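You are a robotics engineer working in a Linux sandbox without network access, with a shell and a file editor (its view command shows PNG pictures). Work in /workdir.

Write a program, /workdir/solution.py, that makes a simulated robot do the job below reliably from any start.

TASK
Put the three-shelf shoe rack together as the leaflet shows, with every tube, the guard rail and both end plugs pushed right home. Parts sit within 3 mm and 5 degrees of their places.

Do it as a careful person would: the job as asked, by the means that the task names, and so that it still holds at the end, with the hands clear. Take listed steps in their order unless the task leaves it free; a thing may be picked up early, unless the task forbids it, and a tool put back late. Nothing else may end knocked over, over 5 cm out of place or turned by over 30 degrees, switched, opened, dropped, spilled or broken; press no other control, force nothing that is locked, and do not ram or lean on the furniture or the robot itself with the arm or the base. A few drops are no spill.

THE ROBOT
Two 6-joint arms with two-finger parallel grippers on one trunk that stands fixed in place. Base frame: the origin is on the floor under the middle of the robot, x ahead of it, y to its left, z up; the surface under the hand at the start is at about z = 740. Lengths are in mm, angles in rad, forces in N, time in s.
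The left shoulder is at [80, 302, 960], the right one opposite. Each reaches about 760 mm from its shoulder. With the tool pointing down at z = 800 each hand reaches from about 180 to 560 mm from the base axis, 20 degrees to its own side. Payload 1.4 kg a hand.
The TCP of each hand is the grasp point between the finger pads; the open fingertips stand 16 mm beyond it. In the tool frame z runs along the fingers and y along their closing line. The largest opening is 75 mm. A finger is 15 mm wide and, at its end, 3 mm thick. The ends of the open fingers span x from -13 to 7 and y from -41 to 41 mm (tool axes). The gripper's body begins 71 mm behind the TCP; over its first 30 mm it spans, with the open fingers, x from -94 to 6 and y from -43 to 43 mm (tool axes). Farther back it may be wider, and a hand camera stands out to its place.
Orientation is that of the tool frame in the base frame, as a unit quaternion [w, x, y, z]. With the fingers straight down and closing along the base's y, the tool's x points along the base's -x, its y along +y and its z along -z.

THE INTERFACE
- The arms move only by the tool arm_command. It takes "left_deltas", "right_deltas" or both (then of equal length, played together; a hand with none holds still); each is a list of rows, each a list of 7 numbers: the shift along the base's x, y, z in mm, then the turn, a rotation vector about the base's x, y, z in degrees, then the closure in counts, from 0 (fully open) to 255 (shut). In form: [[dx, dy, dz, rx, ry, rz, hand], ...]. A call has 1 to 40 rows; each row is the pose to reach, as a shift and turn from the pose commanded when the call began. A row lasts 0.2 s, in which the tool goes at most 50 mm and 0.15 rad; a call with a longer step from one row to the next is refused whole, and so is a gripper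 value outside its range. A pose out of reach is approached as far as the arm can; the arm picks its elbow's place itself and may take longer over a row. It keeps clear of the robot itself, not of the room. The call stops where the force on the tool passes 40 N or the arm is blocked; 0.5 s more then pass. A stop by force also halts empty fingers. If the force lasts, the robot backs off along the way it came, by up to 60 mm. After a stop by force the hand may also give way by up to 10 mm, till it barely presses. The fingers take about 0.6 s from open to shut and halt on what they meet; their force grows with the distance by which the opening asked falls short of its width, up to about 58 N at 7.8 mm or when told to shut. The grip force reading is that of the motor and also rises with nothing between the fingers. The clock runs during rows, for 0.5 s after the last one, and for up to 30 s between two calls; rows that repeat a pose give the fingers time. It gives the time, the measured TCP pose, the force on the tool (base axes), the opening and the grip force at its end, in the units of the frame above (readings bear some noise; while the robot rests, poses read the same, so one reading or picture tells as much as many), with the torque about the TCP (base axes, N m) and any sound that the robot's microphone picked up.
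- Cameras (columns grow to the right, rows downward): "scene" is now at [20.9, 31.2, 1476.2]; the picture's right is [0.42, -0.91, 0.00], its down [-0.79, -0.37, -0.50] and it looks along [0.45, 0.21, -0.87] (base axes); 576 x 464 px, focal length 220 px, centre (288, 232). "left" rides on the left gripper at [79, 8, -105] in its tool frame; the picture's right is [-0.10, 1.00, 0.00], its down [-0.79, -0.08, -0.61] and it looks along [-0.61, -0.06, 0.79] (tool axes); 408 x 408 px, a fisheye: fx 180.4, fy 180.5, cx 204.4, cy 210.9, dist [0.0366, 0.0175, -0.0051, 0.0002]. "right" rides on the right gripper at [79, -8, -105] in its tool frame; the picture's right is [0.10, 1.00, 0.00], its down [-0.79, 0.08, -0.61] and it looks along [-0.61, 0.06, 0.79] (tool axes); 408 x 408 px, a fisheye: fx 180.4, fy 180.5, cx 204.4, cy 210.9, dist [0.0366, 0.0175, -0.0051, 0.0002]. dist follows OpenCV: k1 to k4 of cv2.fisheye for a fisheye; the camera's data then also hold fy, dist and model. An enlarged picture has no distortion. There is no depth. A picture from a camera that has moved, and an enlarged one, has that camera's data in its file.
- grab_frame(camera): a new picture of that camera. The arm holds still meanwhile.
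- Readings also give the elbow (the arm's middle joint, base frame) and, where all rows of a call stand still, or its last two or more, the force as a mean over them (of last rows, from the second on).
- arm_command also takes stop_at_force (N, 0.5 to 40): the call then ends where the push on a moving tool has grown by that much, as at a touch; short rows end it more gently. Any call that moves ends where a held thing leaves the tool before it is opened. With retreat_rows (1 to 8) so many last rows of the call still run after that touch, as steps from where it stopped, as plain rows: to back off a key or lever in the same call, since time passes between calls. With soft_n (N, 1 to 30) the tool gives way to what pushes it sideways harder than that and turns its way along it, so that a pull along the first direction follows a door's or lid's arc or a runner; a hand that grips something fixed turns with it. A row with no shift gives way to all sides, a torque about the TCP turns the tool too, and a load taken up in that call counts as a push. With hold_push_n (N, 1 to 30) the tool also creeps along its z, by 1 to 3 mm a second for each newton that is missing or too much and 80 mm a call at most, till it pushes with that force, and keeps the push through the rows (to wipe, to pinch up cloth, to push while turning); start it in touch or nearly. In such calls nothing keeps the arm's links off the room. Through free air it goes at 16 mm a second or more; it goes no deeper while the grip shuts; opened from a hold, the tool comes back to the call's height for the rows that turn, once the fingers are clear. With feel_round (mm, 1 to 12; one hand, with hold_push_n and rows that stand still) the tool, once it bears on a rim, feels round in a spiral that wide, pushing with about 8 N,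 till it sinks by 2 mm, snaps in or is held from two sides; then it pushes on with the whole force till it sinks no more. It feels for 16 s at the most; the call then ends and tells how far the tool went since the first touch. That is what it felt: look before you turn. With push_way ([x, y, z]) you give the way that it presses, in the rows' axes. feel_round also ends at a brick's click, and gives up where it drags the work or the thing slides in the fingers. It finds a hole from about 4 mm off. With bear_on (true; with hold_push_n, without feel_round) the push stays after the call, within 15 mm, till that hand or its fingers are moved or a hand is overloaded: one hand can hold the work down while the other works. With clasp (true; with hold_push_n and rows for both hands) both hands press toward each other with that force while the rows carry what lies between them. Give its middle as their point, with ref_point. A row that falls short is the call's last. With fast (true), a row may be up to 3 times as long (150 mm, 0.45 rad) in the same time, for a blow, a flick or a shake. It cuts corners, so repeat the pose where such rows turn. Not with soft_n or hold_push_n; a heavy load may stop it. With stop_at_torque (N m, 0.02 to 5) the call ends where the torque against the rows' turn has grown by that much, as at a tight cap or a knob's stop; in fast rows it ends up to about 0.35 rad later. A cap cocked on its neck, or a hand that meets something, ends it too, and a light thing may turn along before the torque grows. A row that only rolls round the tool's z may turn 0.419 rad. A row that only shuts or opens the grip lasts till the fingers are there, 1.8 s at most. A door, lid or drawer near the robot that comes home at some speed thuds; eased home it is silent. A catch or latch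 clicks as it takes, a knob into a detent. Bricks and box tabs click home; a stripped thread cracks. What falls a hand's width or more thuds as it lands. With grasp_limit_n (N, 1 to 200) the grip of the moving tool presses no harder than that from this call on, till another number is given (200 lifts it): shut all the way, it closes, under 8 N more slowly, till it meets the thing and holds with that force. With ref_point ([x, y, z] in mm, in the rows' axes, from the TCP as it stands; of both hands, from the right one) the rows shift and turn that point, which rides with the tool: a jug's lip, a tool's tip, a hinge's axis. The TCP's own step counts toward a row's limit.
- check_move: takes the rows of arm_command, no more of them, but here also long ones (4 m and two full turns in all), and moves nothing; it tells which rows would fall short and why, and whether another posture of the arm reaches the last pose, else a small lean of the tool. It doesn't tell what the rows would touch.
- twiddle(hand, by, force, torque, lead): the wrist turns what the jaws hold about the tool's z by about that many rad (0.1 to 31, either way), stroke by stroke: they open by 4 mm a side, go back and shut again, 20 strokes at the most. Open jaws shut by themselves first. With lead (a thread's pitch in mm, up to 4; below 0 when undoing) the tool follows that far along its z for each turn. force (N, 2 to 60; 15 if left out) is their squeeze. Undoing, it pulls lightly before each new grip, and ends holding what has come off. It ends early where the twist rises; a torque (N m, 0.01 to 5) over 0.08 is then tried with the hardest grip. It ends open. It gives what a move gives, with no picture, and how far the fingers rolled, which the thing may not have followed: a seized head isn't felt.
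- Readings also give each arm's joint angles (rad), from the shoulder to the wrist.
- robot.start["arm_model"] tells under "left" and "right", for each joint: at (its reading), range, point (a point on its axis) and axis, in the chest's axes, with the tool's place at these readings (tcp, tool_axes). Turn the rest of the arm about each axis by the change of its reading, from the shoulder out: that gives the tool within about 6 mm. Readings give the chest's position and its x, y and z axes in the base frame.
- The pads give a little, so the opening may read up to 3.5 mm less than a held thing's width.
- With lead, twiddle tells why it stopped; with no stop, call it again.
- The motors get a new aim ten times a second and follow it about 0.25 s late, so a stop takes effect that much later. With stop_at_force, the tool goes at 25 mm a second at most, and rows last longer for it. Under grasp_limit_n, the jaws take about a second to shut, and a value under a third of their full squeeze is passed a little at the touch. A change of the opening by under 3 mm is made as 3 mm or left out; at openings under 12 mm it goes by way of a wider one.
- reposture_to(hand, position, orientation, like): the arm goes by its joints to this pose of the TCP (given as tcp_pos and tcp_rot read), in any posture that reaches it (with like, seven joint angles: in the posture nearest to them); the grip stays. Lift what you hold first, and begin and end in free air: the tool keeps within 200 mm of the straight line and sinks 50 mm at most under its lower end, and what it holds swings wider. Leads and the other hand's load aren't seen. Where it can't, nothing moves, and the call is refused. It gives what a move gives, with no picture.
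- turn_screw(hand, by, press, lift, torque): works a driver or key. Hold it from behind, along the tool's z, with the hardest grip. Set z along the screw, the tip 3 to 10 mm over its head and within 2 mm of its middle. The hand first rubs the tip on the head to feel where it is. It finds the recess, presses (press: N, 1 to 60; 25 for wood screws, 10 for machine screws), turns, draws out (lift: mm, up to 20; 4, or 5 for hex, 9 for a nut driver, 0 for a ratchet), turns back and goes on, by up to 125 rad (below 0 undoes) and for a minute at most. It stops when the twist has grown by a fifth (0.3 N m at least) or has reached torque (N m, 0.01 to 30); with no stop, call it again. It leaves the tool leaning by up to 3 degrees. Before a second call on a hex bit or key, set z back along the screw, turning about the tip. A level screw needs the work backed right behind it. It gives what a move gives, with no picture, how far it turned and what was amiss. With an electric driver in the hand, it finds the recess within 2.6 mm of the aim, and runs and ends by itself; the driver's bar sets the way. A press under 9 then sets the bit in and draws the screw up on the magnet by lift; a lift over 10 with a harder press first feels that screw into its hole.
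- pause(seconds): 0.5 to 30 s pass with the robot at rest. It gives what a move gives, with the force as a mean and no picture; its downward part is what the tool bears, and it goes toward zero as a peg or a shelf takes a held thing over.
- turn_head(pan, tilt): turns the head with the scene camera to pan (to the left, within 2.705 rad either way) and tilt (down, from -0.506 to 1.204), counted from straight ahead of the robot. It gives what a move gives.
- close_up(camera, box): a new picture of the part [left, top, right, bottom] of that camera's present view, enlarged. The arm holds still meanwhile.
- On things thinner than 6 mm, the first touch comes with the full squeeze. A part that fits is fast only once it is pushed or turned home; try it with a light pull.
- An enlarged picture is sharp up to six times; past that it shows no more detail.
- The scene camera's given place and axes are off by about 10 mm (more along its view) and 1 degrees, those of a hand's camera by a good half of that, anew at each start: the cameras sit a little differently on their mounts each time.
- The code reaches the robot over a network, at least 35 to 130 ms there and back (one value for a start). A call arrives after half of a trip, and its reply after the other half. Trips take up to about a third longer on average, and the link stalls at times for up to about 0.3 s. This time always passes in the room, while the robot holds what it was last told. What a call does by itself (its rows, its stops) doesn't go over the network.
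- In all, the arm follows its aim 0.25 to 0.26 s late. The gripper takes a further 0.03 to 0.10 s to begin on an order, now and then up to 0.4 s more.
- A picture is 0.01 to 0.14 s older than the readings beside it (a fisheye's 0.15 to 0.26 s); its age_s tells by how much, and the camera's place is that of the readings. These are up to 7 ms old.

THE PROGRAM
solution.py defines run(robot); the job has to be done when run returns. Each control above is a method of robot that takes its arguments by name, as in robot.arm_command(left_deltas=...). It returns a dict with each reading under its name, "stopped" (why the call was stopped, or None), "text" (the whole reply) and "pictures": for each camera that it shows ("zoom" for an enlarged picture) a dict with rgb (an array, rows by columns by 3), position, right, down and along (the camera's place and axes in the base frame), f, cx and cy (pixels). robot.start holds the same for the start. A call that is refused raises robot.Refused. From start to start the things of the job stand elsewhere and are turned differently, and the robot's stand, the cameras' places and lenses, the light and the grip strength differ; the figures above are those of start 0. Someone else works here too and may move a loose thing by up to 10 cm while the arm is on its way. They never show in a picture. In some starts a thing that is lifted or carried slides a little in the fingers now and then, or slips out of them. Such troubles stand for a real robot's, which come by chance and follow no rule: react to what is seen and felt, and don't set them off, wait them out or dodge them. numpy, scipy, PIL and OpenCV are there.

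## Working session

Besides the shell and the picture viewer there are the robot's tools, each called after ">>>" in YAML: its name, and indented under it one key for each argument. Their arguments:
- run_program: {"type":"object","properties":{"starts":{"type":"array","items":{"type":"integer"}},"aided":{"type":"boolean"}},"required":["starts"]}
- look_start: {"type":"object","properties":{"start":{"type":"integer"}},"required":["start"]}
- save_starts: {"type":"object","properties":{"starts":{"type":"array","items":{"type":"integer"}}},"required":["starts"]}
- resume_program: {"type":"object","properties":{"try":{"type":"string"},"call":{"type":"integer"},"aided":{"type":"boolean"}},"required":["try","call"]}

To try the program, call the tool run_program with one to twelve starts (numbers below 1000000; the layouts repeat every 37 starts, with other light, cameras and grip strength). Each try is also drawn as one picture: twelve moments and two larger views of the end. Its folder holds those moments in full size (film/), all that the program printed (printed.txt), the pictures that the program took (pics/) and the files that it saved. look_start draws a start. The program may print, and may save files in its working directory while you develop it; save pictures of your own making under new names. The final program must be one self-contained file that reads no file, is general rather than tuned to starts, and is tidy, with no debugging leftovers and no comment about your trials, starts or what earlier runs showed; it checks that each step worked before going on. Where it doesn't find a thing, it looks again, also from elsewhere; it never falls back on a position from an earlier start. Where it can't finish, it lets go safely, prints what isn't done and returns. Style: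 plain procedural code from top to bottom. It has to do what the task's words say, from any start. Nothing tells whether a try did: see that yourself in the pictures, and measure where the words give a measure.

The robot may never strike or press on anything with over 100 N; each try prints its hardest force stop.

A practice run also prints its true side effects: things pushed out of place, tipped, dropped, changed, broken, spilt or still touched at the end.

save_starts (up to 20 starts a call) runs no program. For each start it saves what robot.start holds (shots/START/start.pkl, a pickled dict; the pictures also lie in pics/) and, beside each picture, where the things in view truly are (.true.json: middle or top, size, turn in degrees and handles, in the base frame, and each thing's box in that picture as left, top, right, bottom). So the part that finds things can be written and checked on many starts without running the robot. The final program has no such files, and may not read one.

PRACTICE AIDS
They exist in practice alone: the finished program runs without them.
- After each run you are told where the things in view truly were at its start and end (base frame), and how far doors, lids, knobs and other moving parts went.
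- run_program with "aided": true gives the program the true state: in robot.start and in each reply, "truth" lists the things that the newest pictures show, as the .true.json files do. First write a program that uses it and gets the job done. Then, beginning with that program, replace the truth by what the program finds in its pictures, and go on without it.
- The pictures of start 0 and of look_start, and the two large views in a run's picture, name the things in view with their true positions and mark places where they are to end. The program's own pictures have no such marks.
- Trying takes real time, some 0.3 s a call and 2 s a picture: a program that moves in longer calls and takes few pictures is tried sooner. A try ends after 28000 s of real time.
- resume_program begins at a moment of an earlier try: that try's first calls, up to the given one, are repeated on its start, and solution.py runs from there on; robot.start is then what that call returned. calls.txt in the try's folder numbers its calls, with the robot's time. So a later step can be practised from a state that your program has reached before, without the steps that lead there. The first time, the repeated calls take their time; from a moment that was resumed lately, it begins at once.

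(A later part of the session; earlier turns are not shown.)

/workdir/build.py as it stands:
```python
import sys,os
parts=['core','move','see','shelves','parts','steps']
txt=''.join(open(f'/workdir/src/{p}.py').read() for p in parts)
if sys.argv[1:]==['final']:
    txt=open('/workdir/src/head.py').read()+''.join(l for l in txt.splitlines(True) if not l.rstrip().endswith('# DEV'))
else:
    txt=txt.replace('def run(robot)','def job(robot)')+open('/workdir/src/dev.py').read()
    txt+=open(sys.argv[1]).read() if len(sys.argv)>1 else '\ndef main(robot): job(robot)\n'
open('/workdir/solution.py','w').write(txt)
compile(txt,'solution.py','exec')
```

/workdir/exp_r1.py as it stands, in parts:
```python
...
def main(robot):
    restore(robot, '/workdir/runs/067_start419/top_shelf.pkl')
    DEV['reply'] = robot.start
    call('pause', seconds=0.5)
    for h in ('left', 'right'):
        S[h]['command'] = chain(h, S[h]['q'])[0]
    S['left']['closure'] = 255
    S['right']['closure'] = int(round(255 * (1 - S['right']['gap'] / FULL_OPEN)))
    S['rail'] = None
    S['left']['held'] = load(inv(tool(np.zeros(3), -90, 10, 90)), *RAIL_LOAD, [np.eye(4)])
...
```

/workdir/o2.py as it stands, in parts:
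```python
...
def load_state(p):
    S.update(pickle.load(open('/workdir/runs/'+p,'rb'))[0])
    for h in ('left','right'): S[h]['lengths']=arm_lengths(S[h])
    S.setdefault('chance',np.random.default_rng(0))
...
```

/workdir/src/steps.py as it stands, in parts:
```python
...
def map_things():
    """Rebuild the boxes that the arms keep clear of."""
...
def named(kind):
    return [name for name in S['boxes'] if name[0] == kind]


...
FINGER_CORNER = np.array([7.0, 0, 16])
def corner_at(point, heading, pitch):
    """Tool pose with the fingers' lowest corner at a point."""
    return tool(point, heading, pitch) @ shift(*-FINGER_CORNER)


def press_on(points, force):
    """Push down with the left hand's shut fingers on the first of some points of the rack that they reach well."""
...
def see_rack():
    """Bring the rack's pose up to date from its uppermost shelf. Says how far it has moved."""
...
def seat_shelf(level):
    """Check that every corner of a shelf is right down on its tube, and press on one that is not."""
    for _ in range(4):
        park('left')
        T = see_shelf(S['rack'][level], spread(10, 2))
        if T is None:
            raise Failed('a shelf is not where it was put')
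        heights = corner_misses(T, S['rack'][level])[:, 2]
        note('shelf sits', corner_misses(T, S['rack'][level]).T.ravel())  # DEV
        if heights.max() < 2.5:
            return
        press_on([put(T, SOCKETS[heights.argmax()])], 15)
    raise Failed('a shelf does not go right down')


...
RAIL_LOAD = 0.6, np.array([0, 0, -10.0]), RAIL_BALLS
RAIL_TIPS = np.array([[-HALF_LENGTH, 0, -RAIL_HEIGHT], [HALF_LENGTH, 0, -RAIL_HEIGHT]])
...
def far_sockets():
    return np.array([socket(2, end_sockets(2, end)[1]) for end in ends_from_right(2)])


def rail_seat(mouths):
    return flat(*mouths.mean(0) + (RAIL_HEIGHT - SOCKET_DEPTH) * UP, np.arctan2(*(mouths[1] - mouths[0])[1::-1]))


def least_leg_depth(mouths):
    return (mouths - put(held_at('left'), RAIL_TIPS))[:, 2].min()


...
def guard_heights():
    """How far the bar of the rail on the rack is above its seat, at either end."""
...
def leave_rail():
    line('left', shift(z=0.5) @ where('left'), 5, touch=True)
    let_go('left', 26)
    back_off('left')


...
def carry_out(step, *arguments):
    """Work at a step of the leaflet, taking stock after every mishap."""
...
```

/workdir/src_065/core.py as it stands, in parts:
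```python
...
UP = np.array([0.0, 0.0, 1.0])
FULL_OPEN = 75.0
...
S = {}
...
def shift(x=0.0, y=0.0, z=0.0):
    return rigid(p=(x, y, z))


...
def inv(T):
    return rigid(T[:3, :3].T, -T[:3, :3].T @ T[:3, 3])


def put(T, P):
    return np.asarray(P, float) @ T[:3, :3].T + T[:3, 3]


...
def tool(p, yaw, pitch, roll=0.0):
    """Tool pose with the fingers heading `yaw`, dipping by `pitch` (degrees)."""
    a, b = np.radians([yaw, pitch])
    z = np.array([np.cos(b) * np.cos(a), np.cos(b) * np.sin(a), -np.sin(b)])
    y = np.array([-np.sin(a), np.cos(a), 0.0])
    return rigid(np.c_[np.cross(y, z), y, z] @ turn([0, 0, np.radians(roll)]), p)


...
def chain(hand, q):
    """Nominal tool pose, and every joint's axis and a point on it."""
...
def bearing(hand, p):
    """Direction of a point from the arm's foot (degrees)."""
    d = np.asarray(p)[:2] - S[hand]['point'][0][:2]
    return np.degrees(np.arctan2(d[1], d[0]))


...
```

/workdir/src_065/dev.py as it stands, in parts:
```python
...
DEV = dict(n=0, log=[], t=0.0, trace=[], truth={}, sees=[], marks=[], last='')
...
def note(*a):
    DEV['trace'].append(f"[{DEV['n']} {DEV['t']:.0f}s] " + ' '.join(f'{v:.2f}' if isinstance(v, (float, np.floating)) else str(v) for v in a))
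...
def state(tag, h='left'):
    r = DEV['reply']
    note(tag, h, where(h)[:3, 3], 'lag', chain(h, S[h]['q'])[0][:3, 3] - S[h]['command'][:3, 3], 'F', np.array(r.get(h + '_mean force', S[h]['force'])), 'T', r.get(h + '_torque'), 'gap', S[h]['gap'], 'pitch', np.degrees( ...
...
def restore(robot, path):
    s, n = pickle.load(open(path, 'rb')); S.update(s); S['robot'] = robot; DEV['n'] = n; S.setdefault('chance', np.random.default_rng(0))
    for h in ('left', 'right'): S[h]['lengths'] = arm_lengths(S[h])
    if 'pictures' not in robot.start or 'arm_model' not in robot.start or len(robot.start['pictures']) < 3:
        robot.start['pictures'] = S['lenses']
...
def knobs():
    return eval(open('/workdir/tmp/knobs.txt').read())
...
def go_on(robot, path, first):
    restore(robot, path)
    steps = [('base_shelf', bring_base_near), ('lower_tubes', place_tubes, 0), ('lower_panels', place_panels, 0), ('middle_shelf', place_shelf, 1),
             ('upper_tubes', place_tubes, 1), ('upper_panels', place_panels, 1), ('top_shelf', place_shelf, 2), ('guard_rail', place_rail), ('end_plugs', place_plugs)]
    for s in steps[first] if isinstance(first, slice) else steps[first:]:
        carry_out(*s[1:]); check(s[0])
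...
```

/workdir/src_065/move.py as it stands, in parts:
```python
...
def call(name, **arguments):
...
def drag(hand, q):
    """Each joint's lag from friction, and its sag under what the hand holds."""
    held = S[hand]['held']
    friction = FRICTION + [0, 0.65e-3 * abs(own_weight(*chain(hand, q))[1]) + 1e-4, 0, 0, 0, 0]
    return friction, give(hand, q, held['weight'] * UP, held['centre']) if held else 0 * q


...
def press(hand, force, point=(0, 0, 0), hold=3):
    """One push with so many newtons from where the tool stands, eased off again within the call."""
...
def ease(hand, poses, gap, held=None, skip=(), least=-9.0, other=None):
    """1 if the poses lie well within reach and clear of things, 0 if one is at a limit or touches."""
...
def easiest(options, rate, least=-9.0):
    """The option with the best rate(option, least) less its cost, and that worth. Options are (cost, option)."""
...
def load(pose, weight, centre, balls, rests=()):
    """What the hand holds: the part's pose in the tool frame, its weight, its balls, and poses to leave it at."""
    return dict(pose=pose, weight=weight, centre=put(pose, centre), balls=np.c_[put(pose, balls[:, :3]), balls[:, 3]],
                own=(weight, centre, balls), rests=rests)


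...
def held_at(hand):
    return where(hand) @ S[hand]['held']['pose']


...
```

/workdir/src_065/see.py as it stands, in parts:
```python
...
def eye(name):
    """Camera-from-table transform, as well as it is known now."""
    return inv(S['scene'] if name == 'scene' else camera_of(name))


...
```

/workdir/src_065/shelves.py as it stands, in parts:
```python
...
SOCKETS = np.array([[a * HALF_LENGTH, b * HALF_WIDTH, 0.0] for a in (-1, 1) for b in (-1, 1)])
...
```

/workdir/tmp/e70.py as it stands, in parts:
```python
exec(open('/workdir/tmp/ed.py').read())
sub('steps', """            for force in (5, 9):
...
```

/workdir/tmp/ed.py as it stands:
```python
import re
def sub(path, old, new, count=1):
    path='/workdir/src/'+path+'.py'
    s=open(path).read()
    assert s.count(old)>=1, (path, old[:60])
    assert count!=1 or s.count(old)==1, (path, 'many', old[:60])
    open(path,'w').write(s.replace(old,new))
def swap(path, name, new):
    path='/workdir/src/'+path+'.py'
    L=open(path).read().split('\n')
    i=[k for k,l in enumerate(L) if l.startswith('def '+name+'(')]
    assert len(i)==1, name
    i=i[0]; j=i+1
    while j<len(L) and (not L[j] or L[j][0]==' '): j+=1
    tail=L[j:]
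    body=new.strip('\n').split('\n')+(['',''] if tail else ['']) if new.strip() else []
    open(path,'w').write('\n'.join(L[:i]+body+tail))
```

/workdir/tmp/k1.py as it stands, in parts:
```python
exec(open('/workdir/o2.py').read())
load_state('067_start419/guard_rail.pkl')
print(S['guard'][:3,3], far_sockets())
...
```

```bash
cd /workdir && cat > tmp/k2.py <<'E'
exec(open('/workdir/o2.py').read())
def best(point, rolls=(0,)):
    skip = [*named('rack'), *named('post'), *named('wall'), 'rail']
    options = [(abs(pitch - 50) / 300 + abs(yaw) / 300, corner_at(point, bearing('left', point) + yaw, pitch))
               for pitch in range(10, 81, 10) for yaw in range(-48, 49, 16)]
    G, w = easiest(options, lambda G, least: ease('left', [G, shift(z=20) @ G], 0, skip=skip, least=least), -9)
    return round(float(w),2), round(np.degrees(np.arcsin(-G[2,2])))
for run in sys.argv[1:]:
    for tag, level in (('middle_shelf',1),('top_shelf',2)):
        load_state(run+'/'+tag+'.pkl')
        T=S['rack'][level]
        print(run, tag, T[:3,3].round(), [(put(T,s)[:2].round().tolist(), best(put(T,s))) for s in SOCKETS])
    load_state(run+'/guard_rail.pkl')
    for high in RAIL_TIPS[:,0]:
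        T=shift(z=5)@S['guard']
        print('   rail', [[round(float(ease('left',[G,G@shift(z=-45)],34,skip=['rail'])),2) for G in [T@tool([share*high,0,0],-90,p,90) for p in (5,10,15)]] for share in (0.5,0.25,0)])
E
ls -d runs/065_* runs/067_*; python3 tmp/k2.py 067_start419 067_start405 $(cd runs; ls -d 065_* | head -12)
```

```text
runs/065_start386
runs/065_start387
runs/065_start388
runs/065_start389
runs/065_start390
runs/065_start391
runs/065_start392
runs/065_start394
runs/065_start395
runs/065_start396
runs/065_start397
runs/065_start398
runs/067_start405
runs/067_start419
067_start419 middle_shelf [607. 298. 945.] [([495.0, 510.0], (1.0, 50)), ([723.0, 508.0], (0.66, 10)), ([491.0, 88.0], (1.0, 50)), ([719.0, 85.0], (-0.07, 20))]
067_start419 top_shelf [ 608.  298. 1112.] [([496.0, 511.0], (0.97, 40)), ([725.0, 508.0], (-1.4, 10)), ([491.0, 88.0], (0.97, 40)), ([719.0, 85.0], (-1.39, 10))]
   rail [[1.0, 0.98, -0.23], [1.0, 1.0, 0.65], [1.0, 1.0, 1.0]]
   rail [[1.0, 1.0, 0.98], [1.0, 1.0, 1.0], [1.0, 1.0, 1.0]]
067_start405 middle_shelf [523. 301. 945.] [([411.0, 514.0], (1.0, 50)), ([639.0, 511.0], (0.83, 40)), ([406.0, 91.0], (1.0, 50)), ([635.0, 88.0], (0.77, 30))]
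067_start405 top_shelf [ 524.  301. 1112.] [([413.0, 514.0], (1.0, 50)), ([641.0, 510.0], (0.24, 10)), ([406.0, 92.0], (1.0, 50)), ([634.0, 88.0], (0.19, 10))]
   rail [[1.0, 1.0, 1.0], [1.0, 1.0, 1.0], [1.0, 1.0, 1.0]]
   rail [[1.0, 1.0, 1.0], [1.0, 1.0, 1.0], [1.0, 1.0, 1.0]]
065_start386 middle_shelf [549. 301. 945.] [([435.0, 512.0], (1.0, 50)), ([663.0, 512.0], (0.74, 20)), ([434.0, 90.0], (1.0, 50)), ([663.0, 89.0], (0.74, 20))]
065_start386 top_shelf [ 550.  301. 1112.] [([436.0, 513.0], (1.0, 50)), ([665.0, 512.0], (0.46, 10)), ([435.0, 90.0], (1.0, 50)), ([663.0, 89.0], (-0.43, 10))]
   rail [[1.0, 1.0, 1.0], [1.0, 1.0, 1.0], [1.0, 1.0, 1.0]]
   rail [[1.0, 1.0, 1.0], [1.0, 1.0, 1.0], [1.0, 1.0, 1.0]]
065_start387 middle_shelf [577. 303. 945.] [([463.0, 514.0], (1.0, 50)), ([691.0, 514.0], (0.71, 10)), ([463.0, 91.0], (1.0, 50)), ([692.0, 92.0], (0.71, 10))]
065_start387 top_shelf [ 578.  302. 1112.] [([465.0, 514.0], (0.97, 40)), ([693.0, 514.0], (-0.19, 10)), ([464.0, 91.0], (0.97, 40)), ([692.0, 91.0], (-0.41, 10))]
   rail [[1.0, 1.0, 1.0], [1.0, 1.0, 1.0], [1.0, 1.0, 1.0]]
   rail [[1.0, 1.0, 1.0], [1.0, 1.0, 1.0], [1.0, 1.0, 1.0]]
065_start388 middle_shelf [569. 298. 945.] [([456.0, 509.0], (1.0, 50)), ([684.0, 509.0], (0.71, 10)), ([455.0, 87.0], (1.0, 50)), ([683.0, 86.0], (0.71, 10))]
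065_start388 top_shelf [ 570.  298. 1112.] [([457.0, 509.0], (0.97, 40)), ([685.0, 509.0], (-0.92, 10)), ([456.0, 87.0], (0.97, 40)), ([684.0, 86.0], (-0.92, 10))]
   rail [[1.0, 1.0, 1.0], [1.0, 1.0, 1.0], [1.0, 1.0, 1.0]]
   rail [[1.0, 1.0, 1.0], [1.0, 1.0, 1.0], [1.0, 1.0, 1.0]]
065_start389 middle_shelf [594. 308. 945.] [([483.0, 521.0], (1.0, 50)), ([711.0, 518.0], (0.71, 10)), ([478.0, 98.0], (1.0, 50)), ([706.0, 95.0], (0.71, 10))]
065_start389 top_shelf [ 594.  308. 1112.] [([483.0, 521.0], (0.97, 40)), ([711.0, 518.0], (-0.26, 10)), ([477.0, 98.0], (0.97, 40)), ([705.0, 95.0], (-0.09, 10))]
   rail [[1.0, 1.0, 1.0], [1.0, 1.0, 1.0], [1.0, 1.0, 1.0]]
   rail [[1.0, 1.0, 1.0], [1.0, 1.0, 1.0], [1.0, 1.0, 1.0]]
065_start390 middle_shelf [559. 295. 945.] [([445.0, 507.0], (1.0, 50)), ([673.0, 506.0], (0.71, 10)), ([444.0, 84.0], (1.0, 50)), ([673.0, 84.0], (0.71, 10))]
065_start390 top_shelf [ 560.  296. 1112.] [([447.0, 508.0], (0.97, 40)), ([675.0, 507.0], (-0.49, 10)), ([445.0, 85.0], (0.97, 40)), ([673.0, 84.0], (-0.38, 10))]
   rail [[1.0, 1.0, 1.0], [1.0, 1.0, 1.0], [1.0, 1.0, 1.0]]
   rail [[1.0, 1.0, 1.0], [1.0, 1.0, 1.0], [1.0, 1.0, 1.0]]
065_start391 middle_shelf [602. 300. 945.] [([490.0, 512.0], (1.0, 50)), ([718.0, 511.0], (0.71, 20)), ([487.0, 89.0], (1.0, 50)), ([715.0, 88.0], (0.71, 10))]
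065_start391 top_shelf [ 603.  300. 1112.] [([490.0, 513.0], (0.97, 40)), ([719.0, 511.0], (-0.31, 10)), ([487.0, 90.0], (0.97, 40)), ([715.0, 88.0], (-0.31, 10))]
   rail [[1.0, 1.0, 1.0], [1.0, 1.0, 1.0], [1.0, 1.0, 1.0]]
   rail [[1.0, 1.0, 1.0], [1.0, 1.0, 1.0], [1.0, 1.0, 1.0]]
065_start392 middle_shelf [598. 308. 945.] [([486.0, 521.0], (1.0, 50)), ([714.0, 518.0], (0.71, 10)), ([482.0, 98.0], (1.0, 50)), ([710.0, 96.0], (0.71, 10))]
065_start392 top_shelf [ 599.  308. 1112.] [([488.0, 521.0], (0.97, 40)), ([716.0, 518.0], (-0.54, 10)), ([482.0, 98.0], (0.97, 40)), ([710.0, 95.0], (-0.24, 10))]
   rail [[1.0, 1.0, 1.0], [1.0, 1.0, 1.0], [1.0, 1.0, 1.0]]
   rail [[1.0, 1.0, 1.0], [1.0, 1.0, 1.0], [1.0, 1.0, 1.0]]
065_start394 middle_shelf [588. 310. 945.] [([474.0, 521.0], (1.0, 50)), ([703.0, 520.0], (0.71, 10)), ([472.0, 99.0], (1.0, 50)), ([701.0, 98.0], (0.71, 10))]
065_start394 top_shelf [ 588.  309. 1112.] [([475.0, 522.0], (0.97, 40)), ([703.0, 520.0], (-0.18, 10)), ([472.0, 99.0], (0.97, 40)), ([700.0, 97.0], (-0.56, 10))]
   rail [[1.0, 1.0, 1.0], [1.0, 1.0, 1.0], [1.0, 1.0, 1.0]]
   rail [[1.0, 1.0, 1.0], [1.0, 1.0, 1.0], [1.0, 1.0, 1.0]]
065_start395 middle_shelf [614. 291. 945.] [([501.0, 504.0], (1.0, 50)), ([729.0, 502.0], (0.65, 10)), ([498.0, 81.0], (1.0, 50)), ([727.0, 79.0], (-0.22, 10))]
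065_start395 top_shelf [ 614.  292. 1112.] [([502.0, 504.0], (0.97, 40)), ([730.0, 502.0], (-1.33, 10)), ([498.0, 81.0], (0.97, 40)), ([727.0, 80.0], (-1.33, 10))]
   rail [[1.0, 0.11, -1.07], [1.0, 0.95, -0.23], [1.0, 1.0, 0.24]]
   rail [[1.0, 1.0, 0.03], [1.0, 1.0, 0.33], [1.0, 1.0, 0.24]]
065_start396 middle_shelf [558. 298. 945.] [([442.0, 508.0], (1.0, 50)), ([670.0, 510.0], (0.71, 10)), ([446.0, 85.0], (1.0, 50)), ([675.0, 87.0], (0.71, 10))]
065_start396 top_shelf [ 559.  297. 1112.] [([443.0, 508.0], (0.97, 40)), ([671.0, 510.0], (-0.14, 10)), ([447.0, 85.0], (0.97, 40)), ([675.0, 87.0], (-0.48, 10))]
   rail [[1.0, 1.0, 1.0], [1.0, 1.0, 1.0], [1.0, 1.0, 1.0]]
   rail [[1.0, 1.0, 1.0], [1.0, 1.0, 1.0], [1.0, 1.0, 1.0]]
065_start397 middle_shelf [639. 305. 945.] [([525.0, 516.0], (1.0, 50)), ([753.0, 516.0], (0.68, 10)), ([525.0, 94.0], (1.0, 50)), ([753.0, 93.0], (-0.04, 10))]
065_start397 top_shelf [ 639.  304. 1112.] [([525.0, 515.0], (0.97, 40)), ([754.0, 515.0], (-1.57, 10)), ([525.0, 93.0], (0.97, 40)), ([753.0, 92.0], (-1.58, 10))]
   rail [[0.36, -0.69, -1.92], [1.0, 0.21, -1.01], [1.0, 0.72, -0.49]]
   rail [[1.0, 0.59, -0.62], [1.0, 0.84, -0.36], [1.0, 0.72, -0.49]]
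065_start398 middle_shelf [566. 300. 945.] [([454.0, 512.0], (1.0, 50)), ([682.0, 510.0], (0.71, 10)), ([449.0, 90.0], (1.0, 50)), ([677.0, 87.0], (0.71, 10))]
065_start398 top_shelf [ 566.  300. 1112.] [([455.0, 513.0], (0.97, 40)), ([683.0, 510.0], (-0.06, 10)), ([450.0, 90.0], (0.97, 40)), ([678.0, 87.0], (-0.28, 10))]
   rail [[1.0, 1.0, 1.0], [1.0, 1.0, 1.0], [1.0, 1.0, 1.0]]
   rail [[1.0, 1.0, 1.0], [1.0, 1.0, 1.0], [1.0, 1.0, 1.0]]
```

```bash
cd /workdir && sed -n 177,293p src/move.py; sed -n 333,337p src/steps.py; grep -l "press on" runs/*/trace.txt | wc -l;  grep "press on" runs/0[4-6]*/trace.txt | cut -c1-140 | tail -40; grep -h "shelf sits" runs/06*/trace.txt | awk '{print}' | tail -5
```

```text
def box(name, T, half):
    S['boxes'][name] = inv(T), np.array(half, float)


def block(name, low, high):
    box(name, shift(*np.add(low, high) / 2), np.subtract(high, low) / 2)


def balls(hand, q, gap, held):
    T, _, points, _ = true_chain(hand, q)
    finger = FINGER_BALLS + [0, gap / 2, 0, 0]
    own = np.vstack([BODY_BALLS, CAMERA_BALLS * [1, 1 if hand == 'left' else -1, 1, 1], finger, finger * [1, -1, 1, 1]]
                    + ([held['balls']] if held else []))
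    motor = points[4] + 22 * unit(points[4] - put(T, WRIST))
    upper, fore = np.linspace(points[1], points[2], 4, endpoint=False), np.linspace(points[2], points[3], 6)
    links = np.vstack([upper, fore, motor])
    return np.vstack([links, put(T, own[:, :3])]), np.r_[np.full(len(links), 44.0), own[:, 3]]


def distances(points, boxes=None):
    """Distance of every point (columns) from every box (rows); negative inside."""
    frames, halves = map(np.array, zip(*(boxes or S['boxes']).values()))
    out = np.abs(points @ frames[:, :3, :3].transpose(0, 2, 1) + frames[:, None, :3, 3]) - halves[:, None]
    return np.linalg.norm(np.maximum(out, 0), axis=2) + np.minimum(out.max(2), 0)


def present_balls(hand):
    arm = S[hand]
    if arm.get('balls for') is not arm['q']:
        arm['balls for'], arm['balls'] = arm['q'], balls(hand, arm['q'], arm['gap'], arm['held'])
    return arm['balls']


def clearance(hand, q, gap, held=None, skip=(), other=None):
    """Least distance of the arm from things and from the robot. Fingers and load may touch those in `skip`."""
    centres, radii = balls(hand, q, gap, held)
    places, sizes = other or present_balls(OTHER[hand])
    apart = np.vstack([distances(centres), (cdist(places, centres) - sizes[:, None]).min(0)]) - radii
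    apart[[name in skip for name in (*S['boxes'], 'other arm')], FIRST_FINGER_BALL:] = np.inf
    S['nearest'] = (*S['boxes'], 'other arm')[apart.min(1).argmin()], apart.min(0).argmin()  # DEV
    as_read = centres + put(chain(hand, q)[0], BODY_BALLS[0, :3]) - centres[FIRST_BODY_BALL]
    trunk = (distances(as_read, OWN_BODY) - radii)[:, FIRST_FOREARM_BALL:]
    carried = cdist(centres[:FIRST_BODY_BALL], centres[FIRST_LOAD_BALL:]) - radii[FIRST_LOAD_BALL:] - radii[0]
    if 3 * trunk.min() - 9 < apart.min(): S['nearest'] = 'own', trunk.min(0).argmin() + 4  # DEV
    return min(apart.min(), 3 * trunk.min() - 9, carried.min(initial=np.inf))


def detours(hand, q):
    """Postures above this one, and nearer to the arm's foot or farther from it."""
    T = chain(hand, q)[0]
    inward = unit((S[hand]['point'][0] - T[:3, 3]) * [1, 1, 0])
    found = [posture(hand, shift(*(up * UP + back * inward)) @ T)
             for up in (0, 40, 90, 160, 240, 320) for back in (0, 70, 150, 240, -90)]
    return [p for p, margin in found[1:] if margin > 0.02]


def strays(hand, start, goal, count):
    """Postures scattered round the straight way between two others."""
    chance, found = S['chance'], []
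    for _ in range(8 * count):
        q = start + chance.uniform(-0.1, 1.1) * (goal - start) + chance.normal(size=6) * chance.uniform(0.05, 0.35)
        again, margin = posture(hand, chain(hand, q)[0])
        if len(found) < count and margin > 0.02 and np.abs(again - q).max() < 0.05:
            found.append(q)
    return found


def route(hand, goal, room=22.0):
    """Short way to a posture that keeps `room` clear, or as nearly so as can be found."""
    arm = S[hand]
    ends = [arm['q'], goal]

    def free(q):
        return clearance(hand, q, arm['gap'], arm['held'])

    at_ends = [free(q) for q in ends]

    def shortfall(q):
        return min(room, *[c - 1 + 0.12 * np.linalg.norm((q - end) * 400) for c, end in zip(at_ends, ends)]) - free(q)

    def leg_shortfall(a, b, steps):
        worst = 1.0
        for s in sorted(np.linspace(0, 1, steps)[1:-1], key=lambda s: (2.5 * s + 0.25) % 0.5):
            worst = max(worst, shortfall(a + s * (b - a)))
            if worst > room - 6:
                return np.inf
        return worst - 1

    nodes, checked = list(ends), {}
    for more in (lambda: [], lambda: detours(hand, ends[0]) + detours(hand, goal),
                 lambda: sum((detours(hand, q) for q in np.linspace(*ends, 5)[1:-1]), []),
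                 *[lambda: strays(hand, *ends, 120)] * 4):
        nodes += [q for q in more() if shortfall(q) < 4]
        lengths = cdist(*[np.array(nodes) * [500, 500, 400, 200, 200, 100]] * 2)
        cost = lengths + 60
        for (a, b), worst in checked.items():
            cost[a, b] = cost[b, a] = cost[a, b] + 60 * worst
        for _ in range(900):
            total, before = dijkstra(cost, indices=1, return_predecessors=True)
            way = [0]
            while np.isfinite(total[0]) and way[-1] != 1:
                way.append(before[way[-1]])
            legs = [tuple(sorted(leg)) for leg in zip(way, way[1:])]
            unknown = [leg for leg in sorted(legs) if leg not in checked]
            if not unknown:
                break
            a, b = unknown[0]
            checked[a, b] = leg_shortfall(nodes[a], nodes[b], int(lengths[a, b] / 22) + 3)
            cost[a, b] = cost[b, a] = cost[a, b] + 60 * checked[a, b]
        if legs and not unknown and (len(nodes) > 90 or sum(checked[leg] for leg in legs) < 2):
            break
    if not legs or unknown:
        raise Failed(f'the {hand} arm finds no free way')
    if len(legs) > 3 or sum(checked[leg] for leg in legs) > 2: note('  tight route', [round(checked[leg]) for leg in legs], len(nodes), len(checked), round(total[0]), np.array(at_ends))  # DEV
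    return [nodes[k] for k in way[1:]]


def bar_grip(end, side, along, pitch):
    """Tool pose on an end bar, in the shelf's frame."""
    return tool([end * HALF_LENGTH, side * along, -7], 90 * side, pitch)


48
runs/064_start379/trace.txt:[534 1023s] press on [ 439.78   92.73 1138.64] 10 0.97
runs/064_start379/trace.txt:[563 1084s] press on [ 437.36  508.61 1138.64] 10 0.97
runs/064_start380/trace.txt:[578 1054s] press on [ 445.08   98.35 1138.64] 10 0.97
runs/064_start380/trace.txt:[607 1115s] press on [ 452.98  513.13 1138.63] 10 0.97
runs/064_start381/trace.txt:[567 1036s] press on [ 447.51   97.26 1138.63] 10 0.97
runs/064_start381/trace.txt:[597 1098s] press on [ 457.02  512.   1138.63] 10 0.97
runs/064_start383/trace.txt:[550 1019s] press on [ 439.02   86.99 1138.65] 10 0.97
runs/064_start383/trace.txt:[579 1077s] press on [ 437.62  502.25 1138.65] 10 0.97
runs/064_start384/trace.txt:[558 1044s] press on [ 456.05   92.43 1138.65] 10 0.97
runs/064_start384/trace.txt:[585 1099s] press on [ 459.54  506.9  1138.65] 10 0.97
runs/064_start385/trace.txt:[567 1033s] press on [ 460.19   93.38 1138.64] 10 0.97
runs/064_start385/trace.txt:[595 1090s] press on [ 456.42  508.03 1138.64] 10 0.97
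runs/065_start386/trace.txt:[545 1034s] press on [ 427.     93.24 1139.75] 10 1.00
runs/065_start386/trace.txt:[575 1097s] press on [ 429.11  509.11 1138.64] 10 0.97
runs/065_start387/trace.txt:[555 1025s] press on [ 455.16   96.23 1138.64] 10 0.97
runs/065_start387/trace.txt:[583 1083s] press on [ 457.18  511.52 1138.64] 10 0.97
runs/065_start388/trace.txt:[549 1030s] press on [ 447.01   91.26 1138.64] 10 0.97
runs/065_start388/trace.txt:[578 1090s] press on [ 449.95  506.4  1138.64] 10 0.97
runs/065_start389/trace.txt:[548 1051s] press on [ 468.69  103.16 1138.64] 10 0.97
runs/065_start389/trace.txt:[576 1113s] press on [ 476.17  517.2  1138.64] 10 0.97
runs/065_start390/trace.txt:[571 1064s] press on [ 436.32   89.88 1138.65] 10 0.97
runs/065_start390/trace.txt:[597 1119s] press on [ 440.15  504.99 1138.65] 10 0.97
runs/065_start391/trace.txt:[553 1028s] press on [ 476.17   93.93 1138.63] 10 0.97
runs/065_start391/trace.txt:[582 1088s] press on [ 482.09  507.03 1138.63] 10 0.97
runs/065_start392/trace.txt:[559 1022s] press on [ 471.63  102.26 1138.63] 10 0.97
runs/065_start392/trace.txt:[590 1084s] press on [ 478.73  517.9  1138.63] 10 0.97
runs/065_start394/trace.txt:[566 1092s] press on [ 462.22  103.17 1138.64] 10 0.97
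runs/065_start394/trace.txt:[597 1156s] press on [ 465.94  517.76 1138.63] 10 0.97
runs/065_start395/trace.txt:[561 1036s] press on [ 491.23   85.66 1138.63] 10 0.97
runs/065_start395/trace.txt:[589 1095s] press on [ 493.71  498.17 1138.63] 10 0.97
runs/065_start396/trace.txt:[541 1008s] press on [ 437.24   90.33 1138.64] 10 0.97
runs/065_start396/trace.txt:[567 1062s] press on [ 435.42  505.4  1138.64] 10 0.97
runs/065_start397/trace.txt:[556 1060s] press on [ 512.46   97.34 1137.07] 10 0.93
runs/065_start397/trace.txt:[583 1118s] press on [ 515.25  512.08 1137.06] 10 0.93
runs/065_start398/trace.txt:[526 988s] press on [ 441.07   94.32 1138.64] 10 0.97
runs/065_start398/trace.txt:[553 1045s] press on [ 447.86  509.4  1138.63] 10 0.97
runs/067_start405/trace.txt:[585 1087s] press on [ 398.77   94.49 1139.74] 10 1.00
runs/067_start405/trace.txt:[614 1145s] press on [ 407.11  511.37 1139.73] 10 1.00
runs/067_start419/trace.txt:[570 1063s] press on [ 480.93   91.64 1138.64] 10 0.97
runs/067_start419/trace.txt:[599 1124s] press on [ 486.49  506.45 1138.63] 10 0.97
[447 848s] shelf sits [ 0.12  0.11 -0.96 -0.97 -0.3  -0.88 -0.28 -0.86  0.04 -0.76  0.34 -0.46]
[270 455s] shelf sits [ 0.19  0.19 -0.18 -0.18  0.22  0.01  0.22  0.02 -0.09 -0.25  0.16  0.01]
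[487 903s] shelf sits [-0.46 -0.45 -0.23 -0.23 -0.65 -0.53 -0.65 -0.53 -0.25 -0.62 -0.23 -0.6 ]
[279 492s] shelf sits [-0.34 -0.34 -0.13 -0.13  0.19  0.3   0.19  0.3   0.25 -0.53  0.55 -0.23]
[491 913s] shelf sits [-1.55 -1.55 -0.23 -0.22 -1.84 -1.13 -1.85 -1.14  0.15 -0.61  0.37 -0.39]
```

```bash
cd /workdir && cat > tmp/e71.py <<'E'
exec(open('/workdir/tmp/ed.py').read())
sub('steps', """        press_on([put(T, SOCKETS[heights.argmax()])], 15)
""", """        press_on(put(T, [SOCKETS[heights.argmax()] * [1, share, 1] for share in (1, 0.7, 0.4, 0.1)]), 15)
""")
E
python3 tmp/e71.py; cat > tmp/k3.py <<'E'
exec(open('/workdir/o2.py').read())
def best(points):
    skip = [*named('rack'), *named('post'), *named('wall'), 'rail']
    options = [(n / 8 + abs(pitch - 50) / 300 + abs(yaw) / 300, corner_at(point, bearing('left', point) + yaw, pitch))
               for n, point in enumerate(points) for pitch in range(10, 81, 10) for yaw in range(-48, 49, 16)]
    G, w = easiest(options, lambda G, least: ease('left', [G, shift(z=20) @ G], 0, skip=skip, least=least), -9)
    return put(G,FINGER_CORNER)[:2].round().tolist(), round(float(w),2), round(np.degrees(np.arcsin(-G[2,2])))
for run in sys.argv[1:]:
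    for tag, level in (('top_shelf',2),):
        load_state(run+'/'+tag+'.pkl')
        T=S['rack'][level]
        print(run, tag, T[:3,3].round(), [(put(T,s)[:2].round().tolist(), best(put(T,[s*[1,k,1] for k in (1,.7,.4,.1)]))) for s in SOCKETS[[1,3]]])
E
python3 tmp/k3.py 067_start419 067_start405 065_start397 065_start388 065_start395
cat > exp_r2.py <<'E'
def rail_truth(tag):
    call('close_up', camera='scene', box=[0, 0, 576, 464])
    T = DEV['truth']; T = T['things'] if isinstance(T, dict) else T
    for t in T:
        if 'rail' in t['name'] or ('shelf' in t['name'] and t['centre'][2] > 1050): note('   TRUE', tag, {k: v for k, v in t.items() if k not in ('box',)})
def main(robot):
    restore(robot, '/workdir/runs/067_start419/top_shelf.pkl')
    DEV['reply'] = robot.start
    call('pause', seconds=0.5)
    for h in ('left', 'right'):
        S[h]['command'] = chain(h, S[h]['q'])[0]
    S['left']['closure'] = 255
    S['right']['closure'] = int(round(255 * (1 - S['right']['gap'] / FULL_OPEN)))
    S['rail'] = None
    S['left']['held'] = load(inv(tool(np.zeros(3), -90, 10, 90)), *RAIL_LOAD, [np.eye(4)])
    S['left']['command'] = chain('left', S['left']['q'] + drag('left', S['left']['q'])[1])[0]
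    state('start')
    rail_truth('start')
    see_rack()
    mouths = far_sockets()
    note(guard_heights())
    mode = knobs()['mode']
    if mode == 'press':
        for force in (13, 16):
            press('left', -force * UP, hold=2)
            note('rail down', (put(held_at('left'), RAIL_TIPS) - mouths).ravel()); state('pressed'); rail_truth('pressed')
            note(guard_heights())
            if least_leg_depth(mouths) > 13: break
    S['guard'] = rail_seat(mouths)
    leave_rail()
    map_things()
    rail_truth('left')
    carry_out(place_rail)
    rail_truth('end')
E
echo "dict(mode='press')" > tmp/knobs.txt; python3 build.py exp_r2.py
```

```text
067_start419 top_shelf [ 608.  298. 1112.] [([725.0, 508.0], ([656.0, 509.0], 0.14, 10)), ([719.0, 85.0], ([617.0, 87.0], 0.33, 10))]
067_start405 top_shelf [ 524.  301. 1112.] [([641.0, 510.0], ([607.0, 511.0], 0.58, 10)), ([634.0, 88.0], ([600.0, 88.0], 0.58, 10))]
065_start397 top_shelf [ 639.  304. 1112.] [([754.0, 515.0], ([685.0, 515.0], 0.1, 10)), ([753.0, 92.0], ([685.0, 92.0], -0.53, 10))]
065_start388 top_shelf [ 570.  298. 1112.] [([685.0, 509.0], ([582.0, 509.0], 0.33, 10)), ([684.0, 86.0], ([581.0, 86.0], 0.33, 10))]
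065_start395 top_shelf [ 614.  292. 1112.] [([730.0, 502.0], ([662.0, 503.0], 0.23, 10)), ([727.0, 80.0], ([624.0, 80.0], -0.11, 10))]
```

>>> resume_program:
  try: "066_start419"
  call: 548
  aided: true

```text
start 419: the program ran to its end; ended at 1549 s after 234 calls; force stops 0; side effects: none; picture: runs/069_start419/film.png
truly, at the start (base frame, mm): printed rack shelf middle [664.0, 364.0, 759.0], turned -88.0 degrees; printed rack shelf middle [555.0, 771.0, 759.0], turned 2.0 degrees; printed rack shelf middle [536.0, -66.0, 759.0], turned -1.0 degrees; upright rack tube middle [411.0, 291.0, 833.0], turned -91.0 degrees; upright rack tube middle [410.0, 240.0, 833.0], turned -91.0 degrees; upright rack tube middle [409.0, 188.0, 833.0], turned -91.0 degrees; upright rack tube middle [408.0, 135.0, 833.0], turned -91.0 degrees; upright rack tube middle [467.0, 290.0, 833.0], turned -91.0 degrees; upright rack tube middle [466.0, 238.0, 833.0], turned -91.0 degrees; upright rack tube middle [465.0, 186.0, 833.0], turned -91.0 degrees; upright rack tube middle [464.0, 134.0, 833.0], turned -91.0 degrees; stiff rack panel middle [365.0, 463.0, 812.0], turned -91.0 degrees; stiff rack panel middle [402.0, 462.0, 812.0], turned -91.0 degrees; stiff rack panel middle [439.0, 461.0, 812.0], turned -91.0 degrees; stiff rack panel middle [476.0, 461.0, 812.0], turned -91.0 degrees; rack end plug middle [361.0, 258.0, 766.0], turned -91.0 degrees
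truly, at the end (base frame, mm): printed rack shelf middle [617.0, 299.0, 759.0], turned -91.0 degrees; printed rack shelf middle [617.0, 299.0, 926.0], turned -91.0 degrees; printed rack shelf middle [617.0, 298.0, 1093.0], turned -91.0 degrees; stiff rack panel middle [619.0, 511.0, 839.0], turned 179.0 degrees; stiff rack panel middle [620.0, 510.0, 1006.0], turned 179.0 degrees; stiff rack panel middle [614.0, 87.0, 1006.0], turned 179.0 degrees; stiff rack panel middle [615.0, 88.0, 839.0], turned 179.0 degrees; rack end plug middle [359.0, 178.0, 766.0], turned -91.0 degrees; bent guard rail middle [694.0, 302.0, 1144.0], turned -101.0 degrees; small red t-shirt middle [521.0, -315.0, 776.0], its own corners (two of the hem, then the upper outer ends) [[525.0, -394.0, 745.0], [517.0, -322.0, 745.0], [619.0, -266.0, 745.0], [444.0, -370.0, 745.0]], the middle of its top edge [544.0, -231.0, 749.0], 20% lying open
Traceback (most recent call last):
  File "solution.py", line 2955, in run
    try: main(robot)
         ~~~~^^^^^^^
  File "solution.py", line 3025, in main
    carry_out(place_rail)
    ~~~~~~~~~^^^^^^^^^^^^
  File "solution.py", line 2874, in carry_out
    raise last
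  File "solution.py", line 2870, in carry_out
    return step(*arguments)
  File "solution.py", line 2657, in place_rail
    take_rail(hover, seat)
    ~~~~~~~~~^^^^^^^^^^^^^
  File "solution.py", line 2607, in take_rail
    raise Failed('the rail is out of reach')
<run_path>.Failed: the rail is out of reach
```

```bash
cd /workdir && cut -c1-330 runs/069_start419/trace.txt | head -70
```

```text
[492 1038s] start left [ 712.48  302.24 1179.63] lag [ 0.9  -0.13 -8.23] F [-2.71  0.51 -2.77] T [-0.07, -0.08, -0.05] gap 8.70 pitch 7.36
[493 1038s]    TRUE start {'name': 'printed rack shelf', 'centre': [615.0, 297.0, 1093.0], 'size': [440.0, 244.0, 38.0], 'yaw': -90.0, 'tilt': 0, 'foot_top_z': [1074.0, 1112.0]}
[493 1038s]    TRUE start {'name': 'bent guard rail', 'centre': [724.0, 297.0, 1145.0], 'size': [436.0, 10.0, 82.0], 'yaw': -91.0, 'tilt': 3, 'foot_top_z': [1096.0, 1194.0]}
[494 1038s] see_shelf 33 [ 600.51  299.05 1111.99   -0.      0.    -90.07]
[495 1038s] guard scene sides 2.7 s4 turn [0.01 1.56 0.01] moved [ 0.04  0.05 10.33] sd [0.1 0.6 0.4]
[496 1038s] guard scene sides 2.6 s6 turn [0.01 1.57 0.01] moved [ 0.   -0.05  2.22] sd [0.1 0.6 0.4]
[496 1038s] [10.33  2.22]
[497 1044s] rail down [ -3.64   0.29  -0.7    5.4   -0.08 -15.55]
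[497 1044s] pressed left [ 712.73  301.73 1179.26] lag [ 1.23 -0.66 -8.64] F [-0.71  0.13 -1.27] T [-0.03, 0.04, -0.06] gap 8.70 pitch 7.86
[498 1044s]    TRUE pressed {'name': 'printed rack shelf', 'centre': [615.0, 297.0, 1093.0], 'size': [440.0, 244.0, 38.0], 'yaw': -90.0, 'tilt': 0, 'foot_top_z': [1074.0, 1112.0]}
[498 1044s]    TRUE pressed {'name': 'bent guard rail', 'centre': [724.0, 298.0, 1144.0], 'size': [436.0, 10.0, 82.0], 'yaw': -91.0, 'tilt': 3, 'foot_top_z': [1095.0, 1193.0]}
[499 1044s] guard scene sides 2.6 s8 turn [0.01 1.66 0.01] moved [ 0.04  0.06 10.11] sd [0.1 0.6 0.4]
[500 1044s] guard scene sides 2.6 s4 turn [0.01 1.46 0.01] moved [ 0.   -0.04  1.38] sd [0.1 0.6 0.4]
[500 1044s] [10.11  1.38]
[501 1050s] rail down [ -3.76  -0.42  -1.28   4.89  -0.78 -16.24]
[501 1050s] pressed left [ 712.96  301.03 1178.65] lag [ 1.14 -0.84 -8.84] F [ 1.7   0.1  -0.23] T [-0.04, 0.04, -0.04] gap 8.70 pitch 8.27
[502 1050s]    TRUE pressed {'name': 'printed rack shelf', 'centre': [614.0, 297.0, 1093.0], 'size': [440.0, 244.0, 38.0], 'yaw': -90.0, 'tilt': 0, 'foot_top_z': [1074.0, 1112.0]}
[502 1050s]    TRUE pressed {'name': 'bent guard rail', 'centre': [724.0, 298.0, 1144.0], 'size': [436.0, 10.0, 82.0], 'yaw': -91.0, 'tilt': 3, 'foot_top_z': [1095.0, 1193.0]}
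[503 1050s] guard scene sides 2.7 s5 turn [0.01 1.75 0.01] moved [ 0.04  0.06 10.25] sd [0.1 0.6 0.4]
[504 1050s] guard scene sides 2.6 s5 turn [0.01 1.57 0.01] moved [ 0.   -0.05  1.09] sd [0.1 0.6 0.4]
[504 1050s] [10.25  1.09]
[508 1055s]    TRUE left {'name': 'printed rack shelf', 'centre': [616.0, 298.0, 1093.0], 'size': [440.0, 244.0, 38.0], 'yaw': -90.0, 'tilt': 0, 'foot_top_z': [1074.0, 1112.0]}
[508 1055s]    TRUE left {'name': 'bent guard rail', 'centre': [725.0, 298.0, 1144.0], 'size': [436.0, 10.0, 82.0], 'yaw': -91.0, 'tilt': 2, 'foot_top_z': [1095.0, 1193.0]}
[509 1055s] see_shelf 34 [ 601.03  300.33 1111.99   -0.      0.    -90.12]
[511 1064s] see_shelf 49 [ 600.96  300.04 1111.98   -0.     -0.    -90.16]
[512 1064s] guard scene sides 2.6 s6 turn [0.02 1.98 0.01] moved [ 0.04  0.08 10.56] sd [0.1 0.6 0.4]
[513 1064s] guard scene sides 2.6 s7 turn [0.01 1.8  0.01] moved [ 0.   -0.07  1.53] sd [0.1 0.6 0.4]
[513 1064s] MISHAP rail is not down [10.56  1.53]
[513 1064s] press rail [ 714.49  193.21 1175.54] 1.00
[526 1102s] see_shelf 55 [ 601.7   301.02 1111.98   -0.     -0.    -90.33]
[527 1102s] guard scene sides 2.6 s6 turn [0.02 1.93 0.01] moved [ 0.04  0.08 10.26] sd [0.1 0.6 0.4]
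[528 1102s] guard scene sides 2.6 s6 turn [0.01 1.63 0.01] moved [ 0.   -0.06  1.61] sd [0.1 0.6 0.4]
[528 1102s] MISHAP rail is not down [10.26  1.61]
[528 1102s] press rail [ 714.49  193.21 1175.43] 1.00
[541 1139s] see_shelf 54 [ 603.84  301.48 1111.97   -0.     -0.    -90.17]
[542 1139s] guard scene sides 2.6 s5 turn [0.01 1.71 0.01] moved [0.04 0.06 9.17] sd [0.1 0.6 0.4]
[543 1139s] guard scene sides 2.6 s4 turn [0.01 1.46 0.01] moved [ 0.   -0.04  0.84] sd [0.1 0.6 0.4]
[543 1139s] MISHAP rail is not down [9.17 0.84]
[543 1139s] press rail [ 714.49  193.21 1174.5 ] 1.00
[556 1177s] see_shelf 50 [ 604.25  301.99 1111.97   -0.     -0.    -90.17]
[557 1177s] guard scene sides 2.6 s6 turn [0.01 1.73 0.01] moved [0.04 0.06 9.18] sd [0.1 0.6 0.4]
[558 1177s] guard scene sides 2.6 s4 turn [0.01 1.49 0.01] moved [ 0.   -0.05  0.7 ] sd [0.1 0.6 0.4]
[558 1177s] MISHAP rail is not down [9.18 0.7 ]
[558 1177s] press rail [ 714.49  193.21 1174.43] 1.00
[570 1208s] MISHAP the rail does not go right down
[573 1218s] see_shelf 53 [ 600.81  302.45 1111.96   -0.     -0.    -90.23]
[574 1218s] see_shelf 52 [ 600.78  302.49 1111.96   -0.     -0.    -90.21]
[575 1218s] see_shelf 53 [ 600.79  302.49 1111.95   -0.     -0.    -90.21]
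[576 1218s] guard scene sides 2.6 s4 turn [0.01 1.56 0.01] moved [0.04 0.05 9.07] sd [0.1 0.6 0.4]
[577 1218s] guard scene sides 2.6 s5 turn [0.01 1.23 0.01] moved [ 0.   -0.03  1.26] sd [0.1 0.6 0.4]
[577 1218s] MISHAP rail is not down [9.07 1.26]
[577 1218s] press rail [ 714.49  193.21 1174.65] 1.00
[580 1232s]   missed by left [-2.45 -0.23 -4.77] [ 0.07  0.2  -0.03]
[592 1260s] see_shelf 52 [ 600.94  302.12 1111.95   -0.     -0.    -90.31]
[593 1260s] guard scene sides 2.7 s4 turn [0.01 1.52 0.01] moved [0.04 0.05 8.85] sd [0.1 0.6 0.4]
[594 1260s] guard scene sides 2.6 s4 turn [0.01 1.36 0.01] moved [ 0.   -0.04  1.05] sd [0.1 0.6 0.4]
[594 1260s] MISHAP rail is not down [8.85 1.05]
[594 1260s] press rail [ 714.49  193.21 1174.44] 1.00
[610 1302s] see_shelf 59 [ 603.08  302.74 1111.94   -0.     -0.    -90.33]
[611 1302s] guard scene sides 2.6 s3 turn [0.01 1.38 0.01] moved [0.03 0.04 7.72] sd [0.1 0.6 0.4]
[612 1302s] guard scene sides 2.5 s4 turn [0.01 1.48 0.01] moved [ 0.   -0.05  0.75] sd [0.1 0.6 0.4]
[612 1302s] MISHAP rail is not down [7.72 0.75]
[612 1302s] press rail [ 714.49  193.21 1173.73] 1.00
[628 1345s] see_shelf 54 [ 600.55  302.81 1111.93   -0.     -0.    -90.24]
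[629 1345s] guard scene sides 2.6 s4 turn [0.01 1.76 0.01] moved [0.03 0.06 7.63] sd [0.1 0.6 0.4]
[630 1345s] guard scene sides 2.6 s4 turn [0.01 1.33 0.01] moved [ 0.   -0.04  0.93] sd [0.1 0.6 0.4]
[630 1345s] MISHAP rail is not down [7.63 0.93]
[630 1345s] press rail [ 714.49  193.21 1173.77] 1.00
[642 1376s] MISHAP the rail does not go right down
[645 1386s] see_shelf 52 [ 600.74  302.87 1111.93   -0.     -0.    -90.3 ]
```

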